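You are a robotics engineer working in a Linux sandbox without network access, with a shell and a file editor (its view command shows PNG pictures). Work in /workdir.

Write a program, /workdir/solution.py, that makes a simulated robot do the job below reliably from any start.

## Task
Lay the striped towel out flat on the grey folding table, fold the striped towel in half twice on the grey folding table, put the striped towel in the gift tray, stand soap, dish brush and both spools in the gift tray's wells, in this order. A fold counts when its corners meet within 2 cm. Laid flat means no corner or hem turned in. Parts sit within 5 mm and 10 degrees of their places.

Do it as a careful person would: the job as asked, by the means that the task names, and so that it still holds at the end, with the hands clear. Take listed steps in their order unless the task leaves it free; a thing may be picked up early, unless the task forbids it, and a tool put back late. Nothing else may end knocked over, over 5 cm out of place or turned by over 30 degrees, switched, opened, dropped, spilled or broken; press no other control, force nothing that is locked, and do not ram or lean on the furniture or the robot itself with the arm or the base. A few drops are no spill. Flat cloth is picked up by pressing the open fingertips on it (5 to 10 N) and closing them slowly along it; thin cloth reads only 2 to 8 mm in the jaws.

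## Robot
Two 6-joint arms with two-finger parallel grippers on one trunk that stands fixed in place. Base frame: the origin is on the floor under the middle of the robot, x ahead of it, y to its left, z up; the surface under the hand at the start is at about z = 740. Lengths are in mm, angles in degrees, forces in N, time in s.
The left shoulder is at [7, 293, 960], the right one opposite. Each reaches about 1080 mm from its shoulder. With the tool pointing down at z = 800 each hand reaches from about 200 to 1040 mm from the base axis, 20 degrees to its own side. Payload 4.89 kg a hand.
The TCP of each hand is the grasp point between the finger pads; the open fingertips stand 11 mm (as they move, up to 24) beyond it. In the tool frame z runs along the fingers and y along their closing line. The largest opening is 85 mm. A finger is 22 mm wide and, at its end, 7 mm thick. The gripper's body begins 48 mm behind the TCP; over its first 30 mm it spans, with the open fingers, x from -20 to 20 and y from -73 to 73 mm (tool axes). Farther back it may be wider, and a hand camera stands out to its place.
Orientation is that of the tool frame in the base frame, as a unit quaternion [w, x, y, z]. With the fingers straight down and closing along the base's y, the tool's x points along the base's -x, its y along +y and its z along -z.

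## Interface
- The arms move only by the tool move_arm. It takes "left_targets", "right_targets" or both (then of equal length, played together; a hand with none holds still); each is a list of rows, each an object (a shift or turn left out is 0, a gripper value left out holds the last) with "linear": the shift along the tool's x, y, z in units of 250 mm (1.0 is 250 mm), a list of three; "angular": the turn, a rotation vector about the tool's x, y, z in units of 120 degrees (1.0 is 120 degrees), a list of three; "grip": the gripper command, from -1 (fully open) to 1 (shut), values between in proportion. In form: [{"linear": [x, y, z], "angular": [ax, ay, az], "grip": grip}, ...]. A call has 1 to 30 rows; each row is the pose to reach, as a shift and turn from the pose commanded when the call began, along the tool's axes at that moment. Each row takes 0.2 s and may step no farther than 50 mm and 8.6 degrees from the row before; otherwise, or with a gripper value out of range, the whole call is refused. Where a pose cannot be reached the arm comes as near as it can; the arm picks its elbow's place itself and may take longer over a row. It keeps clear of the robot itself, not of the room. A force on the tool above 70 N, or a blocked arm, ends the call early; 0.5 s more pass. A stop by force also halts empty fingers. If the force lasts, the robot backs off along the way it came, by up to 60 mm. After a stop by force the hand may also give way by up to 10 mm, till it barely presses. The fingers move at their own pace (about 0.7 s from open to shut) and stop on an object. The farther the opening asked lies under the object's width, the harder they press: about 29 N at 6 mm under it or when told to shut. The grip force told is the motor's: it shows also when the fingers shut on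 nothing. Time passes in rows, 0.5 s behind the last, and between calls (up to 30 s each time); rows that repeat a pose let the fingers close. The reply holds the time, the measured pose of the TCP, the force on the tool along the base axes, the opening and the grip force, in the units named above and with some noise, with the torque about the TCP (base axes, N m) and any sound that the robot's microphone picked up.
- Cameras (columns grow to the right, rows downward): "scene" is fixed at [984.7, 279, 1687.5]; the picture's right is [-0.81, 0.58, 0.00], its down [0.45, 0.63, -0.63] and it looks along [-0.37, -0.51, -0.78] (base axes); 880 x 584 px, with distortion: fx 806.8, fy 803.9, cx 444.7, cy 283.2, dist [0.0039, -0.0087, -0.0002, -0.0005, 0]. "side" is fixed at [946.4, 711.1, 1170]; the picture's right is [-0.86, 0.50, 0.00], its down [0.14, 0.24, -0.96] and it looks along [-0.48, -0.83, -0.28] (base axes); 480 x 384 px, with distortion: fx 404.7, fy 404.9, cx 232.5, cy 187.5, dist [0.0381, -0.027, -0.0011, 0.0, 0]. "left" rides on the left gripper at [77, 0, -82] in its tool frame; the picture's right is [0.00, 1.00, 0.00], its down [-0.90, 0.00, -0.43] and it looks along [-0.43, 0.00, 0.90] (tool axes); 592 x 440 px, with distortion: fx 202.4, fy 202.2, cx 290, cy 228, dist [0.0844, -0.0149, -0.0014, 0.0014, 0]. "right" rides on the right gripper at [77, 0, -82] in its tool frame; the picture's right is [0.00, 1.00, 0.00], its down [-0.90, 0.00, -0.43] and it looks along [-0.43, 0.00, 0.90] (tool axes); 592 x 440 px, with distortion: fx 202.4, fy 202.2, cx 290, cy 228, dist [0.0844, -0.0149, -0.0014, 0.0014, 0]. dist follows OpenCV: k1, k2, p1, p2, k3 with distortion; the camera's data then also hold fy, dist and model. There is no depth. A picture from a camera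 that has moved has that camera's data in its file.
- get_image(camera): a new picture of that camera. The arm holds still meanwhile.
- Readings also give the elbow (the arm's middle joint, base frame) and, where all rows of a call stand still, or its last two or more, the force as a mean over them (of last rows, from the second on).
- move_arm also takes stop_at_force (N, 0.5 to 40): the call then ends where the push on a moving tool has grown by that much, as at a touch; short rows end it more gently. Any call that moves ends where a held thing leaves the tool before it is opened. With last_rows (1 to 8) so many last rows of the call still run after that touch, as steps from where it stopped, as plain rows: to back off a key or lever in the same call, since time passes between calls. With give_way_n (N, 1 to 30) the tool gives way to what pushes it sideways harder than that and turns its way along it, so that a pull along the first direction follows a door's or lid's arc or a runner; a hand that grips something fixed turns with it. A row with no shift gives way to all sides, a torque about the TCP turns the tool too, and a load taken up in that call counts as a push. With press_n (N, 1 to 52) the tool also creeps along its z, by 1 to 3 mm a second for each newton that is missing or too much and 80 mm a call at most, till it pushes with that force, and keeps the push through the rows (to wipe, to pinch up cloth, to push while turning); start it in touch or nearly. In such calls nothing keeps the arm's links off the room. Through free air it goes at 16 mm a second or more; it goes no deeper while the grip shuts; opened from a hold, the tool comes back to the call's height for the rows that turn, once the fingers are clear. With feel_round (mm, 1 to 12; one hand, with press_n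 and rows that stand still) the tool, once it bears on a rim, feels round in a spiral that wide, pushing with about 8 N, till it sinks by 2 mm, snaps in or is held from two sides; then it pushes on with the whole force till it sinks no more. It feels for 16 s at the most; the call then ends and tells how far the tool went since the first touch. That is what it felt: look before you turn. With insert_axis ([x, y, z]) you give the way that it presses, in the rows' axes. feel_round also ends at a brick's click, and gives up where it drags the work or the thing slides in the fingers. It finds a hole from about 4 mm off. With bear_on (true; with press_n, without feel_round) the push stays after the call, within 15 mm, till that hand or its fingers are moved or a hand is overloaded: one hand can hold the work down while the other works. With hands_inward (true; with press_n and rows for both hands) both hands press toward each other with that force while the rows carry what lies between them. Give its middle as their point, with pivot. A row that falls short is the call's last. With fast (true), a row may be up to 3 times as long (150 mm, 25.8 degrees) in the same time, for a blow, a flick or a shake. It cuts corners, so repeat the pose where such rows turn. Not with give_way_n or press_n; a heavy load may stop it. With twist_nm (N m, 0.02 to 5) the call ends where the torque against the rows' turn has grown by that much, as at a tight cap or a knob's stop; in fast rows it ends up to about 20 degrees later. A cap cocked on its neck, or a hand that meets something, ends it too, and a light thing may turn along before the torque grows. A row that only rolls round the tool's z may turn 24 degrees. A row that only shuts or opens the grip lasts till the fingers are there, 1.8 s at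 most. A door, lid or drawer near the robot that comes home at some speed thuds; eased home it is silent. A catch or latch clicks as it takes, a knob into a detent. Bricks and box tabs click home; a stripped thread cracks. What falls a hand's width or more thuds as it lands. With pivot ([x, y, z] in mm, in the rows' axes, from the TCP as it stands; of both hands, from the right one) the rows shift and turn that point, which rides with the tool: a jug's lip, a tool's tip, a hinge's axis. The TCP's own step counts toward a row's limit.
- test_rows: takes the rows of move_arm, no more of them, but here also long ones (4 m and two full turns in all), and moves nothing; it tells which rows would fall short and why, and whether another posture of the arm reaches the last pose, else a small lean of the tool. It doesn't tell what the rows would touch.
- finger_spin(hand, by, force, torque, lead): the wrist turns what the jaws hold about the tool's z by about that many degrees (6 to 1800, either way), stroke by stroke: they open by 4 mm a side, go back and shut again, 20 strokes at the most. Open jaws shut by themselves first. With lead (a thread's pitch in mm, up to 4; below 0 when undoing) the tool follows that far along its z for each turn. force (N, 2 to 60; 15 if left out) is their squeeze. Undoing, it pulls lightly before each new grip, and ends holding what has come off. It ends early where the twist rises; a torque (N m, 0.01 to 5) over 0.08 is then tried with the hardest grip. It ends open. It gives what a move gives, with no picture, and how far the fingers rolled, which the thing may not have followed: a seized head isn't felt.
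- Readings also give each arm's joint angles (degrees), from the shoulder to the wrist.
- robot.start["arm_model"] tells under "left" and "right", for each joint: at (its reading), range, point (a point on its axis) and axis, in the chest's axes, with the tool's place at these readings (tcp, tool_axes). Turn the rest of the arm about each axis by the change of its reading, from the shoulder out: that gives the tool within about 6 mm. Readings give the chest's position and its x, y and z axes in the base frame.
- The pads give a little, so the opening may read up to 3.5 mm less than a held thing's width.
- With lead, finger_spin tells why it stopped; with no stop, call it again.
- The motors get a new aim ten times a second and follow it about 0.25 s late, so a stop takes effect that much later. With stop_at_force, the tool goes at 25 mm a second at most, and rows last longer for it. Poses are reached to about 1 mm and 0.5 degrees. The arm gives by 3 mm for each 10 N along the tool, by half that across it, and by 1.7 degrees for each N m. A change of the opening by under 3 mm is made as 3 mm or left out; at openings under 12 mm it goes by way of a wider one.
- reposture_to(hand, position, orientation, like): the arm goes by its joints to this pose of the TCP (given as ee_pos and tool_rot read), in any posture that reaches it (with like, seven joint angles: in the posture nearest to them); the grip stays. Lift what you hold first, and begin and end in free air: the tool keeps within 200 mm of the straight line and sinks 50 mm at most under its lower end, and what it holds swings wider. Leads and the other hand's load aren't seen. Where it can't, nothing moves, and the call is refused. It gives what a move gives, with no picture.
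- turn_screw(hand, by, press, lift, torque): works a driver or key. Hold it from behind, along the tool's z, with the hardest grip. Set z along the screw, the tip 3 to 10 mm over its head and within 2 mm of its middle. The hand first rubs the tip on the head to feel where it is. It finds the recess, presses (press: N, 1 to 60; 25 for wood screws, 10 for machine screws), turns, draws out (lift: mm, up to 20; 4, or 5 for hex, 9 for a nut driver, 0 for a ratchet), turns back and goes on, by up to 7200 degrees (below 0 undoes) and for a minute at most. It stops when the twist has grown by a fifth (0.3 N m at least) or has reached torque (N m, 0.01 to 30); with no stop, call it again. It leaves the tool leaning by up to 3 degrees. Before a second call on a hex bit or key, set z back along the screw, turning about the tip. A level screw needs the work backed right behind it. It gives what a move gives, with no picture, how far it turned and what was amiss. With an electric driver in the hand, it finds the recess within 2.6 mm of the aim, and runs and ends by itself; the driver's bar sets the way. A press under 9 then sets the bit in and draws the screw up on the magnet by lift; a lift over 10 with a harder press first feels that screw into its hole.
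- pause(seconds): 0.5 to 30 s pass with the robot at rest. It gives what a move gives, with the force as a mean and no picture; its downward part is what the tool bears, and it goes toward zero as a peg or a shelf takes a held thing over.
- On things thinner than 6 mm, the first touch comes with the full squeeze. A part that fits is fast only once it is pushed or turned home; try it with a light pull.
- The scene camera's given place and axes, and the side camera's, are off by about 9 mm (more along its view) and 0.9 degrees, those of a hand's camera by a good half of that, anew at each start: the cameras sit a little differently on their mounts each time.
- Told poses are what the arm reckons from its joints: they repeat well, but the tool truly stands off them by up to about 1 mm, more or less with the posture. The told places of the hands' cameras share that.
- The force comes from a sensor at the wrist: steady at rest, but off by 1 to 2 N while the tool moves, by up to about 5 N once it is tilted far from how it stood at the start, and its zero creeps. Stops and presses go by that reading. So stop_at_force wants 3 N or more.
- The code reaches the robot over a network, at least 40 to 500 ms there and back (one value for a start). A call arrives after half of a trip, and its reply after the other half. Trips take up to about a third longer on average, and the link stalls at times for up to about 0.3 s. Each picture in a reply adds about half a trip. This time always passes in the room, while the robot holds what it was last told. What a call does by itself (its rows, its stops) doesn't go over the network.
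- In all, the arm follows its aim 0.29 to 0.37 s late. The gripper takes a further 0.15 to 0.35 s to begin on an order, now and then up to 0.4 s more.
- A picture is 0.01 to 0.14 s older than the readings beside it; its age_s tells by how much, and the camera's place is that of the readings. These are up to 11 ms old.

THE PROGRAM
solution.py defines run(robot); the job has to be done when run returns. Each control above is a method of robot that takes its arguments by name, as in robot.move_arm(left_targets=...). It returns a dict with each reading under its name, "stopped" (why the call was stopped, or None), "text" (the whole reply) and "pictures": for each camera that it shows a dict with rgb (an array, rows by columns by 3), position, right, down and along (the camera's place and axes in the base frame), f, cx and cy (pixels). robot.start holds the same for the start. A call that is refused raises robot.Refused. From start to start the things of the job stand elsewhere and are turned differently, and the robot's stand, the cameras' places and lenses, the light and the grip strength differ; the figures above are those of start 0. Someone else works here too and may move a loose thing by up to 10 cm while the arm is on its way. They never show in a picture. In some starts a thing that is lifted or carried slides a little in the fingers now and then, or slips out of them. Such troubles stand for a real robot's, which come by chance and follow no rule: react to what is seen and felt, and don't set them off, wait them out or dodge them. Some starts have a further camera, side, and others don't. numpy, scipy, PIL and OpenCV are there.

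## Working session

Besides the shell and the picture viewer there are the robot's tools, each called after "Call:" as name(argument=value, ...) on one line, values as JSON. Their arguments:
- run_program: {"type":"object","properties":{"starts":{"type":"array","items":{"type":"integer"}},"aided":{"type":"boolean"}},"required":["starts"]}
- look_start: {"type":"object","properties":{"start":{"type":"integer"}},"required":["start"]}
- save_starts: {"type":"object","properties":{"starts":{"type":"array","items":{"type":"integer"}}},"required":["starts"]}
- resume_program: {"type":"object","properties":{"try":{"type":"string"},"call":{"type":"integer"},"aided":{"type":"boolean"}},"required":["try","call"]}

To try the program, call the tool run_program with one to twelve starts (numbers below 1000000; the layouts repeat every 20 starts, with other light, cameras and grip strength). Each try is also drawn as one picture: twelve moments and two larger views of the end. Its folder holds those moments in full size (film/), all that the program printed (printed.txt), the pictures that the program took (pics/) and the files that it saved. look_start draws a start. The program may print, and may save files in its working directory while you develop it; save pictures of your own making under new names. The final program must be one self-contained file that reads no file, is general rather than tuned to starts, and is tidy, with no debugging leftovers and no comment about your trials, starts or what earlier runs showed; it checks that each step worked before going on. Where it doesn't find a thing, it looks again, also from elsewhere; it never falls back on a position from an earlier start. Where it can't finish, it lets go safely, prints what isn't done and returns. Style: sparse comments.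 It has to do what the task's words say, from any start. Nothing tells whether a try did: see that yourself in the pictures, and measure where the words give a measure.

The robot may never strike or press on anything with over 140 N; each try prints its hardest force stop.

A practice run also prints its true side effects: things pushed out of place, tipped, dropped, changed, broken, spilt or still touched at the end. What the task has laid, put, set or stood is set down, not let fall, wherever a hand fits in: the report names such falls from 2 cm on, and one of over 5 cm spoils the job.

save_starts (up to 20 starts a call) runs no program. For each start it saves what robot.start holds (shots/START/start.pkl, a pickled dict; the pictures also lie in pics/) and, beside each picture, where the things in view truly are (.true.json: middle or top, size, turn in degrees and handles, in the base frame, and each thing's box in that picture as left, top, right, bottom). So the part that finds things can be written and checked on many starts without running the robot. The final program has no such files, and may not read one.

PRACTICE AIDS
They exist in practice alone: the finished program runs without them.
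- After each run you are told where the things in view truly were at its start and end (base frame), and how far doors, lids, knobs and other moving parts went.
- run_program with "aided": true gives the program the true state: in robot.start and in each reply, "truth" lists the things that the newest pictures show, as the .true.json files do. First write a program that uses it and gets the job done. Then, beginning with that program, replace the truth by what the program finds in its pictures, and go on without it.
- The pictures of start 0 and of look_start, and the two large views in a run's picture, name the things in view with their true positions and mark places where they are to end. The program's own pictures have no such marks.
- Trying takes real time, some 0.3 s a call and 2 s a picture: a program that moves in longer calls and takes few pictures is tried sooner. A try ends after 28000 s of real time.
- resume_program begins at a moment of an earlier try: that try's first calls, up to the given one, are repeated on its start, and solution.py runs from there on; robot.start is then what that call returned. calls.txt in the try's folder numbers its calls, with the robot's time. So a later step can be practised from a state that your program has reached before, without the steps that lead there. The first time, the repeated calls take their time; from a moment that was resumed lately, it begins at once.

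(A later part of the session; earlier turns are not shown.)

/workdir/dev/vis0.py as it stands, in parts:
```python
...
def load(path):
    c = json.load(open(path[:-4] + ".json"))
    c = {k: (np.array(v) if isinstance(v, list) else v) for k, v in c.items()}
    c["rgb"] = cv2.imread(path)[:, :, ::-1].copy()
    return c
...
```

View /workdir/view/a.png

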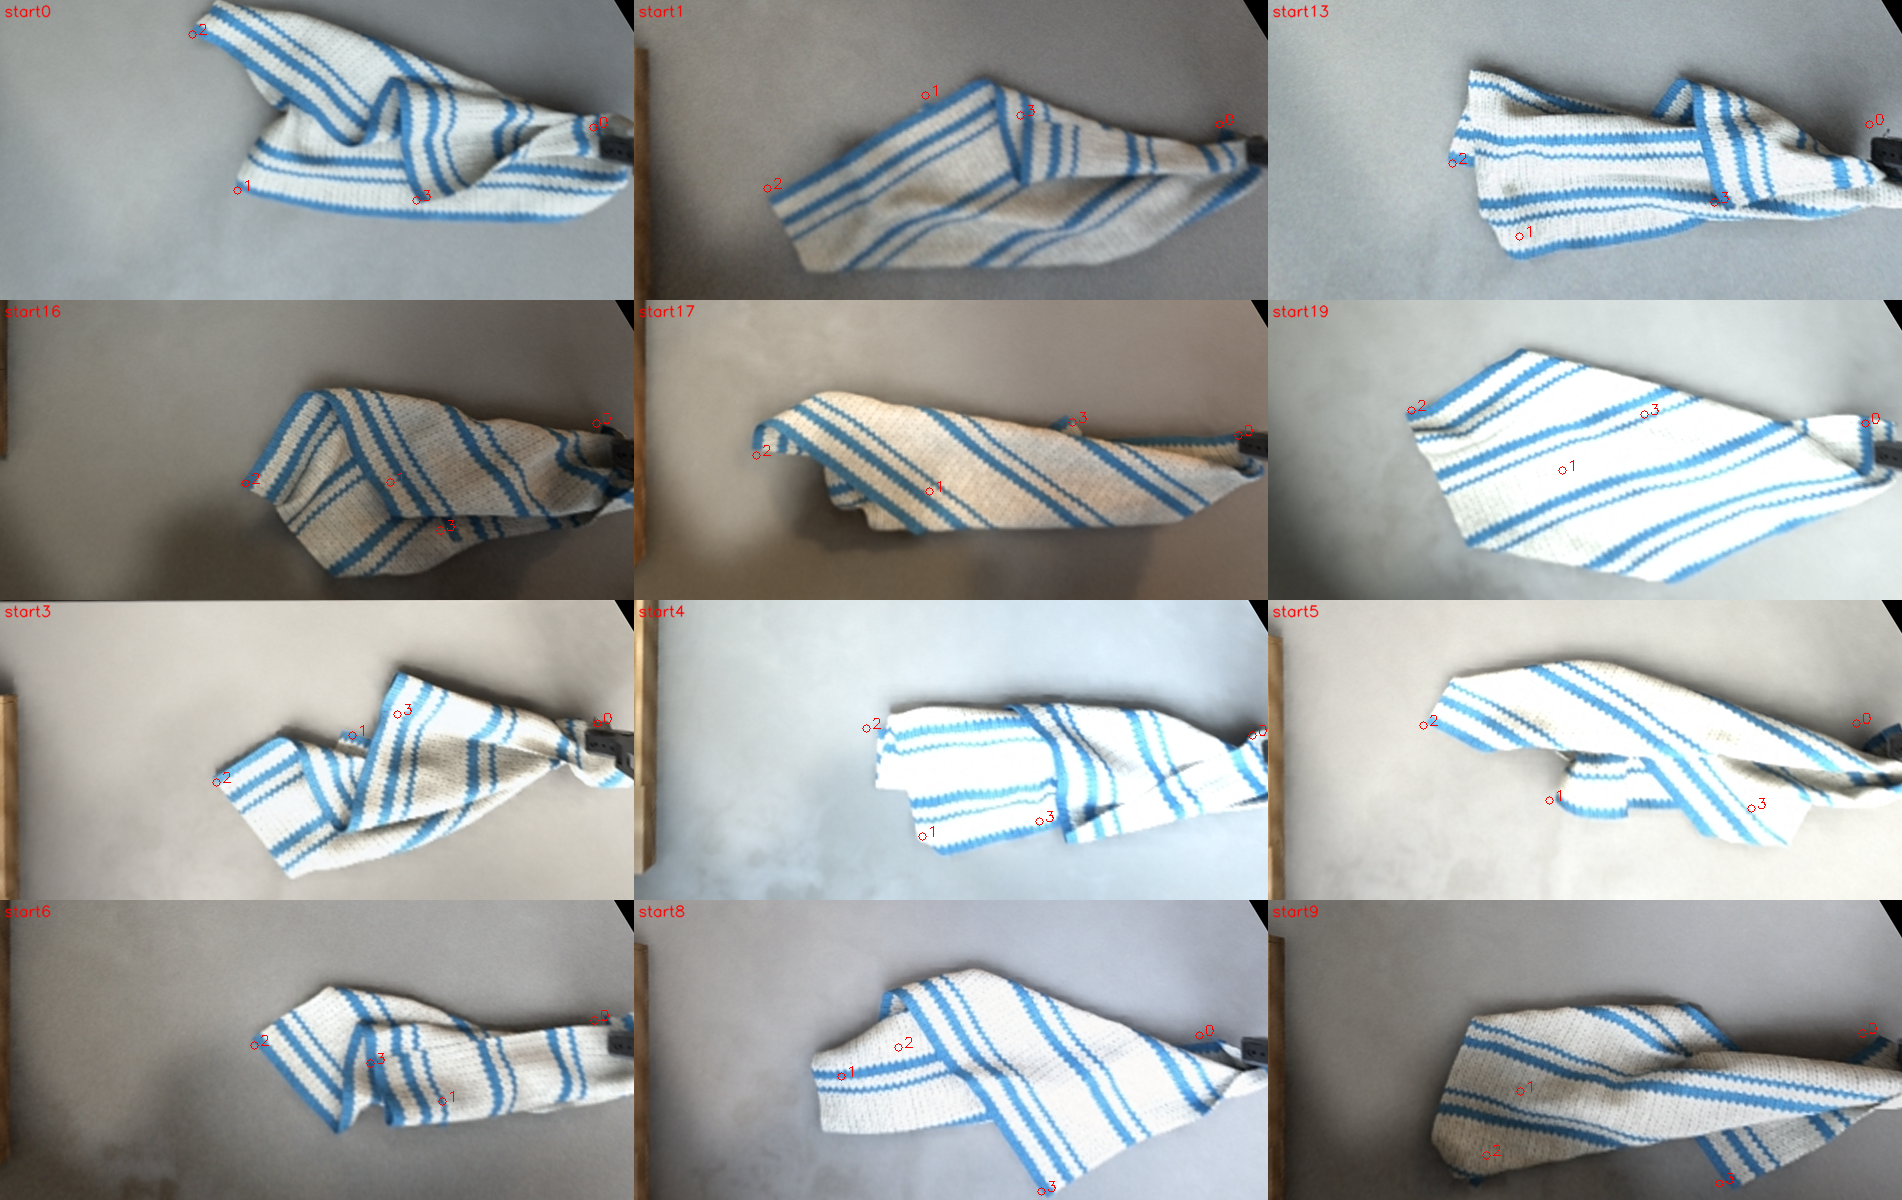

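```bash
cd /workdir; ls; ls dev; cat dev/core0.py; cat dev/kin.py; cat dev/vis0.py; cat dev/mont.py; cat dev/e1.py
```

```text
dev
pics
runs
shots
solution.py
start0
view
core0.py
e1.py
kin.py
mont.py
t1.py
var
vis0.py
import time, numpy; numpy.set_printoptions(suppress=True, precision=1, linewidth=200)
import numpy as np
import cv2
from scipy.spatial.transform import Rotation as Rot, Slerp

HANDS = ("left", "right")
DOWN = np.diag([-1.0, 1.0, -1.0])

def V(*a): return np.array(a, float)
def unit(v): return np.asarray(v, float) / (np.linalg.norm(v) + 1e-12)
def turn(axis, deg): return Rot.from_rotvec(unit(axis) * np.radians(deg)).as_matrix()
def down(yaw=0.0): return turn((0, 0, 1), yaw) @ DOWN
def quat_matrix(q): return Rot.from_quat([q[1], q[2], q[3], q[0]]).as_matrix()
def grip_for(width): return float(np.clip(1 - 2 * width / 85.0, -1, 1))

class Rig:
    def __init__(s, robot):
        s.robot = robot
        s.r = robot.start
        s.pose, s.grip = {}, {}
        for h in HANDS:
            s.sync(h)
            w = s.width(h)
            s.grip[h] = 1.0 if s.r[h + "_gripper_force"] > 8 else grip_for(w)
    def sync(s, h): s.pose[h] = (s.at(h), quat_matrix(s.r[h + "_tool_rot"]))
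    def at(s, h): return np.array(s.r[h + "_ee_pos"], float)
    def width(s, h): return s.r[h + "_gripper_width"]
    def force(s, h): return np.array(s.r[h + "_force"], float)
    def rows(s, paths, **kw):
        args = {}
        for h, path in paths.items():
            p0, R0 = s.pose[h]
            args[h + "_targets"] = [{"linear": (R0.T @ (p - p0) / 250).tolist(),
                                     "angular": (np.degrees(Rot.from_matrix(R0.T @ R).as_rotvec()) / 120).tolist(),
                                     "grip": float(g)} for p, R, g in path]
        t = time.time()
        s.r = s.robot.move_arm(**args, **kw)
        for h, path in paths.items():
            s.pose[h] = path[-1][:2]; s.grip[h] = path[-1][2]
            if s.r["stopped"] or "press_n" in kw or np.linalg.norm(s.at(h) - path[-1][0]) > 6: s.sync(h)
            if "press_n" in kw: s.pose[h] = (s.pose[h][0] + 0.3 * kw["press_n"] * s.pose[h][1][:, 2], path[-1][1])
        print("  [%.1f|%.1fs] n=%d" % (s.r["clock"], time.time() - t, len(path)), kw, s.r["stopped"], *["%s p%s e%s f%s w%.1f gf%.0f" % (h[0], s.at(h), np.round(s.at(h) - paths[h][-1][0], 1), s.force(h), s.width(h), s.r[h + "_gripper_force"]) for h in paths])
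        if any(np.linalg.norm(s.at(h) - paths[h][-1][0]) > 15 for h in paths) and not s.r["stopped"]: print("SHORT", s.r["text"].split("chest position")[0][-300:], s.r["text"].split("chest axes")[1][60:])
        return s.r["stopped"]
    def go(s, step=45.0, hold=0, astep=8.0, **kw):
        goals = {h: kw.pop(h) for h in HANDS if h in kw}
        goals = {h: (g if isinstance(g, list) else [g]) for h, g in goals.items()}
        paths = {h: [] for h in goals}
        cur = {h: (*s.pose[h], s.grip[h]) for h in goals}
        for k in range(len(next(iter(goals.values())))):
            nxt, n = {}, 1
            for h in goals:
                g = goals[h][k]
                g = g if isinstance(g, tuple) else (g,)
                g = tuple(c if i >= len(g) or g[i] is None else g[i] for i, c in enumerate(cur[h]))
                nxt[h] = (np.array(g[0], float), g[1], g[2])
                ang = np.degrees(Rot.from_matrix(cur[h][1].T @ g[1]).magnitude())
                n = max(n, int(np.ceil(np.linalg.norm(nxt[h][0] - cur[h][0]) / step - 1e-6)), int(np.ceil(ang / astep)))
            for h in goals:
                rv = Rot.from_matrix(cur[h][1].T @ nxt[h][1]).as_rotvec()
                for i in range(1, n + 1):
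                    t = i / n
                    paths[h].append((cur[h][0] + t * (nxt[h][0] - cur[h][0]), cur[h][1] @ Rot.from_rotvec(t * rv).as_matrix(), cur[h][2] + t * (nxt[h][2] - cur[h][2])))
            cur = nxt
        for h in goals: paths[h] += [cur[h]] * hold
        n = len(next(iter(paths.values())))
        size = int(np.ceil(n / np.ceil(n / 30)))
        for i in range(0, n, size):
            if s.rows({h: p[i:i + size] for h, p in paths.items()}, **kw): return s.r["stopped"]
    def look(s, cam):
        t = time.time()
        r = s.robot.get_image(camera=cam)
        if "truth" in r: s.truth = r["truth"]
        print("  look", cam, "%.1fs" % (time.time() - t))
        return r["pictures"][cam]
    def towel(s, r=None):
        t = (r or s.r).get("truth")
        t = t["things"] if isinstance(t, dict) else t
        for o in t or []:
            if o["name"] == "striped towel": return o

def which(robot):
    import pickle
    L = [[646.1,29.8],[646.0,26.7],[560.9,10.3],[659.6,95.9],[560.0,21.1],[579.5,128.0],[559.0,33.6],[473.6,-27.4],[560.3,25.5],[556.5,62.2],[642.5,75.2],[560.4,-0.6],[472.3,-46.0],[646.5,20.5],[549.2,111.1],[550.9,104.4],[556.3,70.8],[549.2,110.6],[560.3,-19.2],[560.8,-0.1]]
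    return int(np.argmin(np.linalg.norm(np.array(L) - robot.start["left_ee_pos"][:2], axis=1)))

def pinch(g, spots, width=36, force=7, z0=780):
    hs = list(spots)
    g.go(**{h: [(V(*spots[h][0][:2], 850), down(spots[h][1]), grip_for(width)), (V(*spots[h][0][:2], z0),)] for h in hs})
    for h in hs:
        g.go(**{h: V(*spots[h][0][:2], 745)}, stop_at_force=4, step=5)
        P, R = g.pose[h]
        g.rows({h: [(P, R, grip_for(width))] * 3 + [(P, R, x) for x in np.linspace(grip_for(width), 1, 6)[1:]] + [(P, R, 1)]}, press_n=force)

def tw(g, tag=""):
    t = g.towel()
    C = np.array(t["own_corners"])
    print("TOWEL", tag, C.astype(int).tolist(), "open", t["lies_open"], "top", t["top_z"], "sides", np.linalg.norm(C - np.roll(C, -1, 0), axis=1).round())
    return C

def ext(w): return np.sqrt(57**2 - (w / 2 - 5)**2) - 32.3
def pinch2(g, spots, width=45, force=7, z0=780):
    hs = list(spots)
    g.go(**{h: [(V(*spots[h][0][:2], 850), down(spots[h][1]), grip_for(width)), (V(*spots[h][0][:2], 742 + ext(width) + 6),)] for h in hs})
    g.rows({h: [(*g.pose[h], grip_for(width))] * 4 for h in hs}, press_n=force)
    g.rows({h: [(*g.pose[h], x) for x in np.linspace(grip_for(width), 1, 4)[1:]] for h in hs}, press_n=force)

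def pinch3(g, spots, width=45, force=7, slide=None, n=4):
    hs = list(spots)
    slide = slide or {h: V(0, 0, 0) for h in hs}
    g.go(**{h: [(V(*spots[h][0][:2], 850), down(spots[h][1]), grip_for(width)), (V(*spots[h][0][:2], 742 + ext(width) + 6),)] for h in hs})
    g.rows({h: [(*g.pose[h], grip_for(width))] * 4 for h in hs}, press_n=force)
    g.rows({h: [(g.pose[h][0] + t * slide[h], g.pose[h][1], grip_for(width * (1 - t))) for t in np.linspace(0, 1, n + 1)[1:]] + [(g.pose[h][0] + slide[h], g.pose[h][1], 1)] for h in hs}, press_n=force)
def overview(g, x=600):
    l, r = g.at("left"), g.at("right")
    g.go(left=[V(l[0], l[1], 900), (V(x, 120, 1000), down(0), -1)], right=[V(r[0], r[1], 900), (V(450, -300, 1000), down(0))])
    g.look("left")
    return tw(g)

def variant(n):
    import os
    k = 0
    while True:
        try:
            os.close(os.open("/workdir/dev/var/%d" % k, os.O_CREAT | os.O_EXCL)); print("VARIANT", k % n); return k % n
        except FileExistsError: k += 1
def spin(axis, rad):
    K = np.array([[0, -axis[2], axis[1]], [axis[2], 0, -axis[0]], [-axis[1], axis[0], 0]])
    return np.eye(3) + np.sin(rad) * K + (1 - np.cos(rad)) * K @ K

class Arm:
    JOINTS = [0, 1, 3, 4, 5, 6]
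    def __init__(self, start, hand):
        m = start["arm_model"][hand]
        chest, axes = np.array(start["chest position"]), np.array(start["chest axes"])
        self.zero = np.radians(m["at"])[self.JOINTS]
        self.range = np.radians(m["range"])[self.JOINTS]
        self.point = chest + np.array(m["point"])[self.JOINTS] @ axes
        self.axis = np.array([unit(a) for a in np.array(m["axis"])[self.JOINTS] @ axes])
        self.tcp = chest + np.array(m["tcp"]) @ axes
        self.tool = (np.array(m["tool_axes"]) @ axes).T
    def forward(self, q):
        R, t, points, axes = np.eye(3), np.zeros(3), [], []
        for p, a, d in zip(self.point, self.axis, q - self.zero):
            points.append(R @ p + t)
            axes.append(R @ a)
            S = spin(a, d)
            R, t = R @ S, R @ (p - S @ p) + t
        return R @ self.tcp + t, R @ self.tool, np.array(points), np.array(axes)
    def solve(self, p, R, q):
        for _ in range(40):
            tcp, tool, points, axes = self.forward(q)
            err = np.r_[p - tcp, 200 * Rot.from_matrix(R @ tool.T).as_rotvec()]
            if np.linalg.norm(err) < 0.5:
                ok = np.all((q > self.range[:, 0] + 0.05) & (q < self.range[:, 1] - 0.05))
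                return q if ok and q[2] > 0.3 and abs(np.sin(q[4])) > 0.25 else None
            J = np.r_[np.cross(axes, tcp - points).T, 200 * axes.T]
            step = np.linalg.solve(J.T @ J + 20 * np.eye(6), J.T @ err)
            q = q + step * min(1, 0.4 / np.abs(step).max())
    def spheres(self, q, width):
        tcp, tool, (_, shoulder, elbow, wrist1, wrist2, flange), axes = self.forward(q)
        out = unit(wrist1 - wrist2)
        head = tcp - 242 * tool[:, 2]
        local = lambda *v: tcp + tool @ v
        links = [(shoulder, elbow - 131 * out, 62), (elbow - 131 * out, elbow + 15 * out, 62), (elbow, wrist1, 48),
                 (wrist1 + 15 * out, wrist2, 46), (wrist2 - 20 * unit(head - wrist2), head, 46),
                 (local(0, 0, -265), local(0, 0, -85), 44), (local(40, 0, -105), local(80, 0, -90), 27),
                 (local(-45, 0, -105), local(-45, 0, -65), 27)]
        for s in (-1, 1):
            links += [(local(0, s * 35, -70), local(0, s * (width / 2 + 18), -30), 20),
                      (local(0, s * (width / 2 + 5), -20), local(0, s * (width / 2 + 3), 10), 13)]
        return np.array([[*(a + t * (b - a)), r] for a, b, r in links
                         for t in np.linspace(0, 1, 2 + int(np.linalg.norm(b - a) / r / 0.7))])

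def gap(a, b):
    return (np.linalg.norm(a[:, None, :3] - b[None, :, :3], axis=2) - a[:, None, 3] - b[None, :, 3]).min()
import json, cv2, numpy as np
def load(path):
    c = json.load(open(path[:-4] + ".json"))
    c = {k: (np.array(v) if isinstance(v, list) else v) for k, v in c.items()}
    c["rgb"] = cv2.imread(path)[:, :, ::-1].copy()
    return c
def project(c, P):
    d = np.asarray(P, float) - c["position"]
    z = np.maximum(d @ c["along"], 1e-3)
    x, y = d @ c["right"] / z, d @ c["down"] / z
    k1, k2, p1, p2, k3 = c["dist"]
    r2 = np.minimum(x * x + y * y, 4.5)
    s = 1 + r2 * (k1 + r2 * (k2 + r2 * k3))
    return np.stack([c["cx"] + c["f"] * (x * s + 2 * p1 * x * y + p2 * (r2 + 2 * x * x)), c["cy"] + c["fy"] * (y * s + p1 * (r2 + 2 * y * y) + 2 * p2 * x * y)], -1)
def ortho(c, x0, x1, y0, y1, z=742, res=1.0):
    X, Y = np.meshgrid(np.arange(x0, x1, res), np.arange(y0, y1, res), indexing="ij")
    uv = project(c, np.stack([X, Y, np.full_like(X, z)], -1)).astype(np.float32)
    return cv2.remap(c["rgb"], uv[..., 0], uv[..., 1], cv2.INTER_CUBIC)
import sys, cv2, numpy as np
def mont(files, out, cols=4, w=None, labels=None):
    ims=[cv2.imread(f) if isinstance(f,str) else f for f in files]
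    if w is None: w=ims[0].shape[1]
    ims=[cv2.resize(i,(w,int(i.shape[0]*w/i.shape[1])),interpolation=cv2.INTER_AREA) for i in ims]
    h=max(i.shape[0] for i in ims)
    rows=(len(ims)+cols-1)//cols
    M=np.zeros((rows*h,cols*w,3),np.uint8)
    for k,i in enumerate(ims):
        i=i.copy()
        lab=labels[k] if labels else (files[k].split('/')[-1][:-4] if isinstance(files[k],str) else str(k))
        cv2.putText(i,lab,(4,16),0,0.5,(0,0,255),1,cv2.LINE_AA)
        M[k//cols*h:k//cols*h+i.shape[0],k%cols*w:(k%cols+1)*w]=i
    cv2.imwrite(out,M)
if __name__=='__main__':
    mont(sys.argv[4:],sys.argv[1],int(sys.argv[2]),int(sys.argv[3]))
def view_pose(g, h, target, dist, yaw, lean):
    c = g.robot.start["pictures"][h]; R0 = quat_matrix(g.robot.start[h + "_tool_rot"])
    off = R0.T @ (c["position"] - g.robot.start[h + "_ee_pos"])
    R = down(yaw) @ turn((0, 1, 0), lean[0]) @ turn((1, 0, 0), lean[1])
    ray = R @ unit(V(-0.15, 0, 1))
    return (target - dist * ray - R @ off, R)
def run(robot):
    g = Rig(robot)
    C = tw(g); m = V(*g.towel()["centre"][:2], 750)
    park = {"left": (V(420, 380, 1020), down(0)), "right": (V(420, -330, 1020), down(0))}
    g.go(left=park["left"], right=park["right"])
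    for h, s in (("right", 1), ("left", -1)):
        for dist, yaw, lean in [(300, 0, (0, 0)), (230, 10 * s, (-25, 0)), (250, 55 * s, (0, 20 * s)), (230, 100 * s, (-10, -15 * s)), (300, 50 * s, (15, 0))]:
            g.go(**{h: view_pose(g, h, m, dist, yaw, lean)})
            g.look(h)
        g.go(**{h: park[h]})
    p = C[0, :2] + V(14, -32)
    g.go(left=(V(p[0], p[1], 900), down(0)))
    g.look("left")
    pinch3(g, {"left": (p, 0)}, 45, force=9, n=4)
    g.look("left")
    x = 560
    g.go(left=[V(p[0], p[1], 850), V(x, 40, 1230), V(x, -40, 1200), V(x, 10, 1120), V(x, 330, 800), V(x, 380, 790)], step=40)
    tw(g)
    g.go(right=(V(x + 20, 50, 990), down(0), -1))
    g.look("right")
    g.go(right=(V(x + 80, -20, 920), down(0), -1))
    g.look("right")
```

View /workdir/start0/pics/000_scene.png

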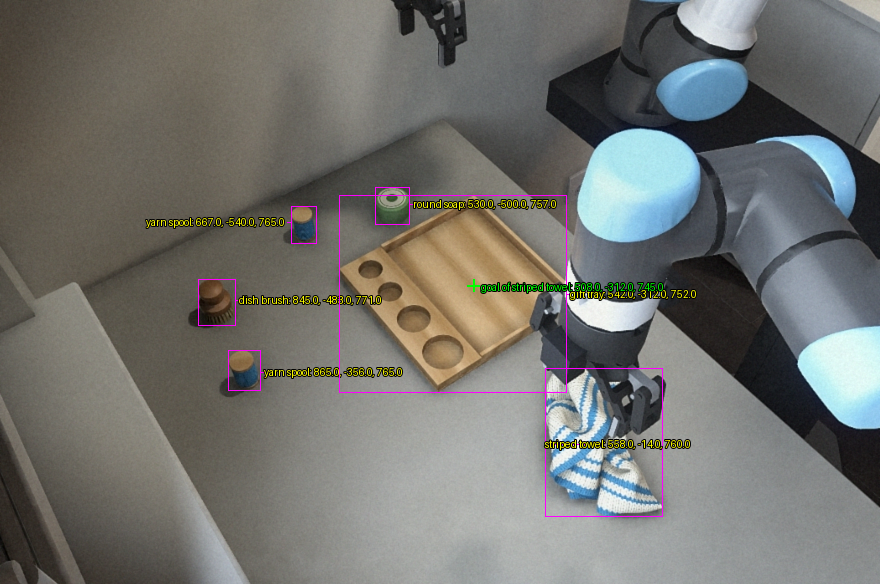

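```bash
cd /workdir; ls shots/0 shots/0/pics; cat shots/0/pics/000_scene.true.json | python3 -c "
import json,sys
d=json.load(sys.stdin)
print(json.dumps(d)[:5000])"; ls runs/015_start0/pics; cat dev/t1.py
```

```text
shots/0:
pics
start.pkl

shots/0/pics:
000_left.json
000_left.png
000_left.true.json
000_right.json
000_right.png
000_right.true.json
000_scene.json
000_scene.png
000_scene.true.json
000_side.json
000_side.png
000_side.true.json
{"time_s": 0.0, "things": [{"name": "striped towel", "centre": [558.0, -14.0, 760.0], "corners": [[452.0, -63.0, 741.0], [518.0, -115.0, 761.0], [636.0, 9.0, 778.0], [548.0, 107.0, 753.0]], "top_z": 803.0, "own_corners": [[542.0, 93.0, 741.0], [626.0, -5.0, 741.0], [462.0, -39.0, 741.0], [627.0, 32.0, 744.0]], "lies_open": 0.19, "box": [545, 368, 662, 516]}, {"name": "grey folding table", "top": [688.0, 53.0, 740.0], "size": [1370.0, 700.0], "yaw": -90.0}, {"name": "gift tray", "top": [508.0, -312.0, 745.0], "size": [234.0, 168.0], "yaw": -90.0}, {"name": "round soap", "centre": [530.0, -500.0, 757.0], "size": [53.0, 53.0, 34.0], "yaw": -119.0, "tilt": 0, "foot_top_z": [740.0, 774.0], "box": [375, 187, 409, 224]}, {"name": "dish brush", "centre": [845.0, -483.0, 771.0], "size": [44.0, 44.0, 63.0], "yaw": 74.0, "tilt": 0, "foot_top_z": [740.0, 803.0], "box": [198, 279, 235, 325]}, {"name": "yarn spool", "centre": [667.0, -540.0, 765.0], "size": [32.0, 32.0, 50.0], "yaw": -45.0, "tilt": 0, "foot_top_z": [740.0, 790.0], "box": [291, 206, 316, 243]}, {"name": "yarn spool", "centre": [865.0, -356.0, 765.0], "size": [32.0, 32.0, 50.0], "yaw": -21.0, "tilt": 0, "foot_top_z": [740.0, 790.0], "box": [228, 350, 260, 390]}, {"name": "gift tray", "centre": [542.0, -312.0, 752.0], "size": [250.0, 252.0, 24.0], "yaw": -90.0, "tilt": 0, "foot_top_z":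 [740.0, 764.0], "box": [339, 195, 566, 392]}]}
000_left.json
000_left.png
000_right.json
000_right.png
000_scene.json
000_scene.png
000_side.json
000_side.png
004_right.json
004_right.png
006_right.json
006_right.png
008_right.json
008_right.png
011_right.json
011_right.png
013_right.json
013_right.png
017_left.json
017_left.png
019_left.json
019_left.png
022_left.json
022_left.png
024_left.json
024_left.png
026_left.json
026_left.png
031_left.json
031_left.png
036_left.json
036_left.png
041_right.json
041_right.png
044_right.json
044_right.png
exec(open('dev/core0.py').read()); exec(open('dev/kin.py').read()); exec(open('dev/vis0.py').read())
import pickle
d=pickle.load(open('shots/1/start.pkl','rb'))
A={h:Arm(d,h) for h in HANDS}
for i in (1,6):
  d=pickle.load(open(f'shots/{i}/start.pkl','rb'))
  c=d['pictures']['scene']; im=c['rgb'][:,:,::-1].copy()
  for h in HANDS:
    a=Arm(d,h)
    for s in a.spheres(a.zero,85):
        z=(s[:3]-c['position'])@c['along']
        if z>50: cv2.circle(im,tuple(project(c,s[:3]).astype(int).tolist()),int(s[3]*c['f']/z),(0,0,255),1)
  cv2.imwrite(f'view/k{i}.png',im)
def test(name,pl,Rl,pr,Rr,w=50):
    q={h:A[h].solve(p,R,A[h].zero) for h,p,R in (('left',pl,Rl),('right',pr,Rr))}
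    if any(v is None for v in q.values()): print(name,'unreach',[k for k,v in q.items() if v is None]); return
    print(name,round(gap(*[A[h].spheres(q[h],w) for h in HANDS])))
test('touch case',V(472,183,798),down(35),V(561,54,786),down(-45))
for x in (430,550):
 for y in (-60,100,260):
  for t in (-40,0,40):
    T=turn((1,0,0),t)
    test(f'{x} {y} {t} Lfar',V(x+240,y,770),T@down(180),V(x,y,770),T@down(0))
    test(f'{x} {y} {t} Lfar0',V(x+240,y,770),T@down(0),V(x,y,770),T@down(0))
    test(f'{x} {y} {t} Rfar0',V(x,y,770),T@down(0),V(x+240,y,770),T@down(0))
for y in (-260,0,200):
  for t in (-40,0,40):
    T=turn((0,1,0),t)
    test(f'f2 {y} {t}',V(550,y+85,770),T@down(-90),V(550,y-85,770),T@down(90))
t=time.time(); [A['left'].spheres(A['left'].solve(V(500,100,800),down(30),A['left'].zero),50) for i in range(20)]; print((time.time()-t)/20)
```

```bash
cd /workdir; ls runs; ls runs/009_start2 runs/014_start2; grep TOWEL runs/008_start2/printed.txt | tail -4; grep TOWEL runs/009_start2/printed.txt; cut -c1-220 runs/009_start2/printed.txt | head -40; cat shots/2/pics/000_scene.true.json | python3 -c "
import json,sys
for t in json.load(sys.stdin)['things']: print(t)"
```

```text
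002_start1
003_start1
003_start3
003_start4
004_start1
004_start2
004_start4
005_start2
005_start4
006_start2
007_start2
008_start2
009_start2
010_start2
011_start2
012_start2
013_start2
014_start2
015_start0
015_start1
015_start13
015_start16
015_start17
015_start19
015_start3
015_start4
015_start5
015_start6
015_start8
015_start9
runs/009_start2:
calls.txt
film
film.png
pics
printed.txt
solution.py

runs/014_start2:
calls.txt
film
film.png
pics
printed.txt
solution.py
TOWEL  [[708, 320, 741], [705, -72, 741], [455, -28, 741], [444, 313, 741]] open 0.97 top 758.0 sides [392. 254. 341. 264.]
TOWEL  [[760, 263, 741], [760, -26, 742], [506, -81, 741], [503, 311, 741]] open 0.9 top 780.0 sides [289. 260. 392. 261.]
TOWEL  [[761, 284, 741], [752, -68, 741], [502, -80, 741], [503, 311, 741]] open 0.95 top 762.0 sides [352. 250. 391. 259.]
TOWEL  [[697, 310, 741], [709, -75, 741], [447, -94, 741], [442, 300, 741]] open 0.98 top 751.0 sides [385. 263. 394. 255.]
TOWEL  [[697, 310, 741], [709, -75, 741], [447, -94, 741], [442, 300, 741]] open 0.98 top 751.0 sides [385. 263. 394. 255.]
TOWEL  [[713, 110, 768], [695, 108, 756], [438, 108, 749], [456, 117, 750]] open 0.07 top 948.0 sides [ 22. 257.  20. 258.]
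TOWEL  [[712, 104, 741], [697, 101, 741], [436, 95, 741], [454, 103, 744]] open 0.47 top 778.0 sides [ 15. 261.  20. 258.]
TOWEL  [[711, 102, 741], [697, 101, 741], [436, 95, 741], [454, 103, 744]] open 0.5 top 779.0 sides [ 14. 261.  20. 257.]
TOWEL  [[711, 102, 741], [697, 101, 741], [436, 95, 741], [454, 103, 744]] open 0.51 top 755.0 sides [ 14. 261.  20. 257.]
TOWEL  [[586, 100, 756], [587, 95, 756], [537, 74, 741], [557, 96, 761]] open 0.1 top 888.0 sides [ 5. 56. 36. 30.]
TOWEL  [[610, 103, 741], [602, 98, 741], [572, 79, 741], [603, 98, 748]] open 0.26 top 772.0 sides [ 9. 36. 37. 11.]
TOWEL  [[610, 103, 741], [602, 98, 741], [572, 79, 741], [603, 98, 748]] open 0.28 top 761.0 sides [ 9. 36. 37. 11.]
TOWEL  [[610, 103, 741], [602, 98, 741], [572, 79, 741], [603, 98, 748]] open 0.28 top 761.0 sides [ 9. 36. 37. 11.]
TOWEL  [[697, 310, 741], [709, -75, 741], [447, -94, 741], [442, 300, 741]] open 0.98 top 751.0 sides [385. 263. 394. 255.]
  [172.2|1.1s] n=3 {} None l p[703.9 117.6 949. ] e[ 0.9  0.1 -1. ] f[ 0.3 -0.2  0.1] w84.8 gf0
  [175.4|1.6s] n=10 {} None r p[446.1 103.2 949.7] e[ 1.6  0.2 -0.3] f[-0.4 -1.1 -0.9] w55.2 gf0
  [177.3|1.4s] n=5 {} None l p[688.7 117.  768.8] e[ 0.7  0.3 -0.3] f[ 0.4 -0.2 -0.7] w50.0 gf0 r p[460.6 103.5 768.6] e[ 1.1 -0.3 -0.5] f[-0.3 -0.2 -0.3] w50.4 gf0
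  [179.1|2.7s] n=4 {'press_n': 7} None l p[689.  116.7 761.5] e[ 1.   0.  -7.6] f[-1.   0.8  9.5] w50.8 gf2 r p[460.7 103.8 761.4] e[ 1.2 -0.  -7.7] f[-1.5 -2.1  6.7] w51.2 gf1
  [183.4|10.4s] n=7 {'press_n': 7} None l p[688.5 116.7 764.8] e[-0.5 -0.   5.4] f[-1.1 -1.9  6.5] w2.7 gf5 r p[461.4 104.2 764.9] e[0.7 0.4 5.6] f[ 1.3 -0.8  6.1] w2.1 gf30
  look left 2.6s
  look right 1.9s
  [187.0|7.3s] n=8 {} None l p[688.  117.3 956.8] e[-0.5  0.6 -0.2] f[-1.3 -0.5 -0.5] w2.7 gf6 r p[461.5 103.4 955.8] e[ 0.1 -0.8 -1.2] f[ 0.1 -0.3 -1. ] w2.1 gf29
TOWEL  [[713, 110, 768], [695, 108, 756], [438, 108, 749], [456, 117, 750]] open 0.07 top 948.0 sides [ 22. 257.  20. 258.]
  look scene 2.0s
  look left 1.5s
  [191.8|12.5s] n=17 {} None l p[697.3 -71.5 785.1] e[-3.3 27.9 12.7] f[-1.   0.1  0.1] w2.7 gf5 r p[471.3 -92.9 779.2] e[-2.2 19.   6.8] f[-2.1  0.  -0.9] w2.1 gf30
TOWEL  [[712, 104, 741], [697, 101, 741], [436, 95, 741], [454, 103, 744]] open 0.47 top 778.0 sides [ 15. 261.  20. 258.]
  look scene 1.9s
  look left 2.0s
  [194.6|3.9s] n=2 {} None l p[697.3 -71.5 785.1] e[0. 0. 0.] f[-0.1  0.4  0.1] w24.8 gf0 r p[470.3 -93.1 779.4] e[-1.  -0.2  0.2] f[-3.6 -0.7 -0.6] w25.2 gf0
  [195.9|2.8s] n=9 {} None l p[696.8 -72.9 786. ] e[  -5.2   51.  -100. ] f[ 0.   0.6 -0.3] w24.8 gf0 r p[ 471.6 -107.   787.7] e[ -3.3  29.4 -98.3] f[-3.6 -1.2 -0.3] w25.2 gf0
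TOWEL  [[711, 102, 741], [697, 101, 741], [436, 95, 741], [454, 103, 744]] open 0.5 top 779.0 sides [ 14. 261.  20. 257.]
  [197.2|2.6s] n=9 {} None l p[695.2 -70.9 823. ] e[  95.2 -190.9 -177. ] f[-0.4  0.4 -0.4] w24.8 gf0 r p[ 471.1 -107.9  861.8] e[  21.1  192.1 -138.2] f[-3.3 -2.2 -1.3] w25.2 gf0
  look left 1.2s
TOWEL  [[711, 102, 741], [697, 101, 741], [436, 95, 741], [454, 103, 744]] open 0.51 top 755.0 sides [ 14. 261.  20. 257.]
  [201.3|2.5s] n=13 {} None l p[574.6  99.9 950.7] e[ 0.1 -0.3  0.7] f[ 0.4  0.3 -0.4] w84.8 gf0 r p[576.4 -99.6 950.6] e[-0.   0.1  0.6] f[ 0.  -0.4 -0.7] w25.2 gf0
  [203.3|1.5s] n=5 {} None l p[574.8  84.8 767.9] e[ 0.2 -0.5  1. ] f[-0.1  0.6 -0.1] w60.9 gf0 r p[576.8 -76.4 768.3] e[0.6 1.3 1.4] f[-0.1 -0.9 -0.6] w60.1 gf0
  [205.0|5.6s] n=4 {'press_n': 7} None l p[575.1  85.  760.4] e[ 0.5 -0.3 -6.5] f[-0.3  0.3  7.9] w61.1 gf2 r p[577.2 -76.7 760.1] e[ 1.   1.  -6.8] f[-0.9 -1.8  6.9] w60.5 gf1
  [214.6|38.7s] n=7 {'press_n': 7} None l p[575.8  84.7 766. ] e[ 0.7 -0.3  7.7] f[0.7 1.  8. ] w3.6 gf29 r p[577.3 -76.  765.2] e[0.1 0.7 7.2] f[-2.1  0.9  7. ] w4.0 gf10
  look left 2.8s
  look right 2.6s
  [217.4|9.9s] n=5 {} None l p[574.9  84.7 885.6] e[-0.9  0.  -1.4] f[ 0.2 -0.1 -0.3] w3.6 gf29 r p[576.3 -76.9 886. ] e[-1.  -0.9 -1. ] f[-0.1  0.6 -0.9] w4.0 gf9
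TOWEL  [[586, 100, 756], [587, 95, 756], [537, 74, 741], [557, 96, 761]] open 0.1 top 888.0 sides [ 5. 56. 36. 30.]
  look scene 2.0s
  look left 1.8s
  [221.7|15.3s] n=12 {} None l p[721.9  86.2 771.8] e[-0.3  0.1 -0.6] f[ 0.7 -0.9 -0.5] w3.6 gf30 r p[723.5 -75.  772. ] e[-0.2 -0.4 -0.4] f[-2.6  1.6 -0.2] w4.0 gf8
TOWEL  [[610, 103, 741], [602, 98, 741], [572, 79, 741], [603, 98, 748]] open 0.26 top 772.0 sides [ 9. 36. 37. 11.]
  look scene 2.5s
  look left 2.7s
  [224.3|6.1s] n=2 {} None l p[721.8  86.2 771.7] e[-0.4  0.1 -0.7] f[ 0.4 -0.8 -0.3] w25.6 gf0 r p[723.4 -74.9 772.1] e[-0.3 -0.3 -0.3] f[-2.5  1.3  0. ] w24.8 gf0
  [225.6|4.4s] n=8 {} None l p[743.   87.3 792.4] e[ -3.8   0.9 -93.6] f[ 0.2 -0.5 -0.1] w25.6 gf0 r p[738.5 -75.  786.4] e[ -9.8  -0.7 -99.6] f[-2.2  1.8 -0.3] w24.8 gf0
TOWEL  [[610, 103, 741], [602, 98, 741], [572, 79, 741], [603, 98, 748]] open 0.28 top 761.0 sides [ 9. 36. 37. 11.]
  [226.7|1.6s] n=16 {} None l p[741.4  88.  816.2] e[ 141.4  -32.  -183.8] f[ 0.7 -1.7  0.3] w25.6 gf0 r p[736.1 -75.6 815.3] e[ 286.1  224.4 -184.7] f[-0.9  1.6 -0.6] w24.8 gf0
{'name': 'striped towel', 'centre': [537.0, 15.0, 762.0], 'corners': [[460.0, 127.0, 741.0], [496.0, -84.0, 747.0], [631.0, -24.0, 751.0], [626.0, 54.0, 742.0]], 'top_z': 809.0, 'own_corners': [[460.0, 127.0, 741.0], [566.0, 61.0, 741.0], [478.0, -38.0, 756.0], [626.0, 54.0, 742.0]], 'lies_open': 0.22, 'box': [317, 328, 463, 497]}
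{'name': 'grey folding table', 'top': [688.0, 53.0, 740.0], 'size': [1370.0, 700.0], 'yaw': -90.0}
{'name': 'gift tray', 'top': [508.0, -312.0, 745.0], 'size': [234.0, 168.0], 'yaw': -90.0}
{'name': 'round soap', 'centre': [749.0, -568.0, 757.0], 'size': [53.0, 53.0, 34.0], 'yaw': 105.0, 'tilt': 0, 'foot_top_z': [740.0, 774.0], 'box': [392, 134, 418, 164]}
{'name': 'dish brush', 'centre': [601.0, -586.0, 771.0], 'size': [44.0, 44.0, 63.0], 'yaw': -84.0, 'tilt': 0, 'foot_top_z': [740.0, 803.0], 'box': [474, 128, 499, 169]}
{'name': 'yarn spool', 'centre': [527.0, -500.0, 765.0], 'size': [32.0, 32.0, 50.0], 'yaw': -33.0, 'tilt': 0, 'foot_top_z': [740.0, 790.0], 'box': [507, 162, 527, 198]}
{'name': 'yarn spool', 'centre': [894.0, -323.0, 765.0], 'size': [32.0, 32.0, 50.0], 'yaw': -30.0, 'tilt': 0, 'foot_top_z': [740.0, 790.0], 'box': [250, 183, 275, 220]}
{'name': 'gift tray', 'centre': [542.0, -312.0, 752.0], 'size': [250.0, 252.0, 24.0], 'yaw': -90.0, 'tilt': 0, 'foot_top_z': [740.0, 764.0], 'box': [362, 190, 577, 321]}
```

```bash
cd /workdir; python3 dev/mont.py view/a.png 3 500 runs/015_start3/pics/00[0468]_right.png runs/015_start3/pics/01[13]_right.png runs/015_start16/pics/00[04]_right.png runs/015_start16/pics/017_left.png
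```

```text
(no output)
```

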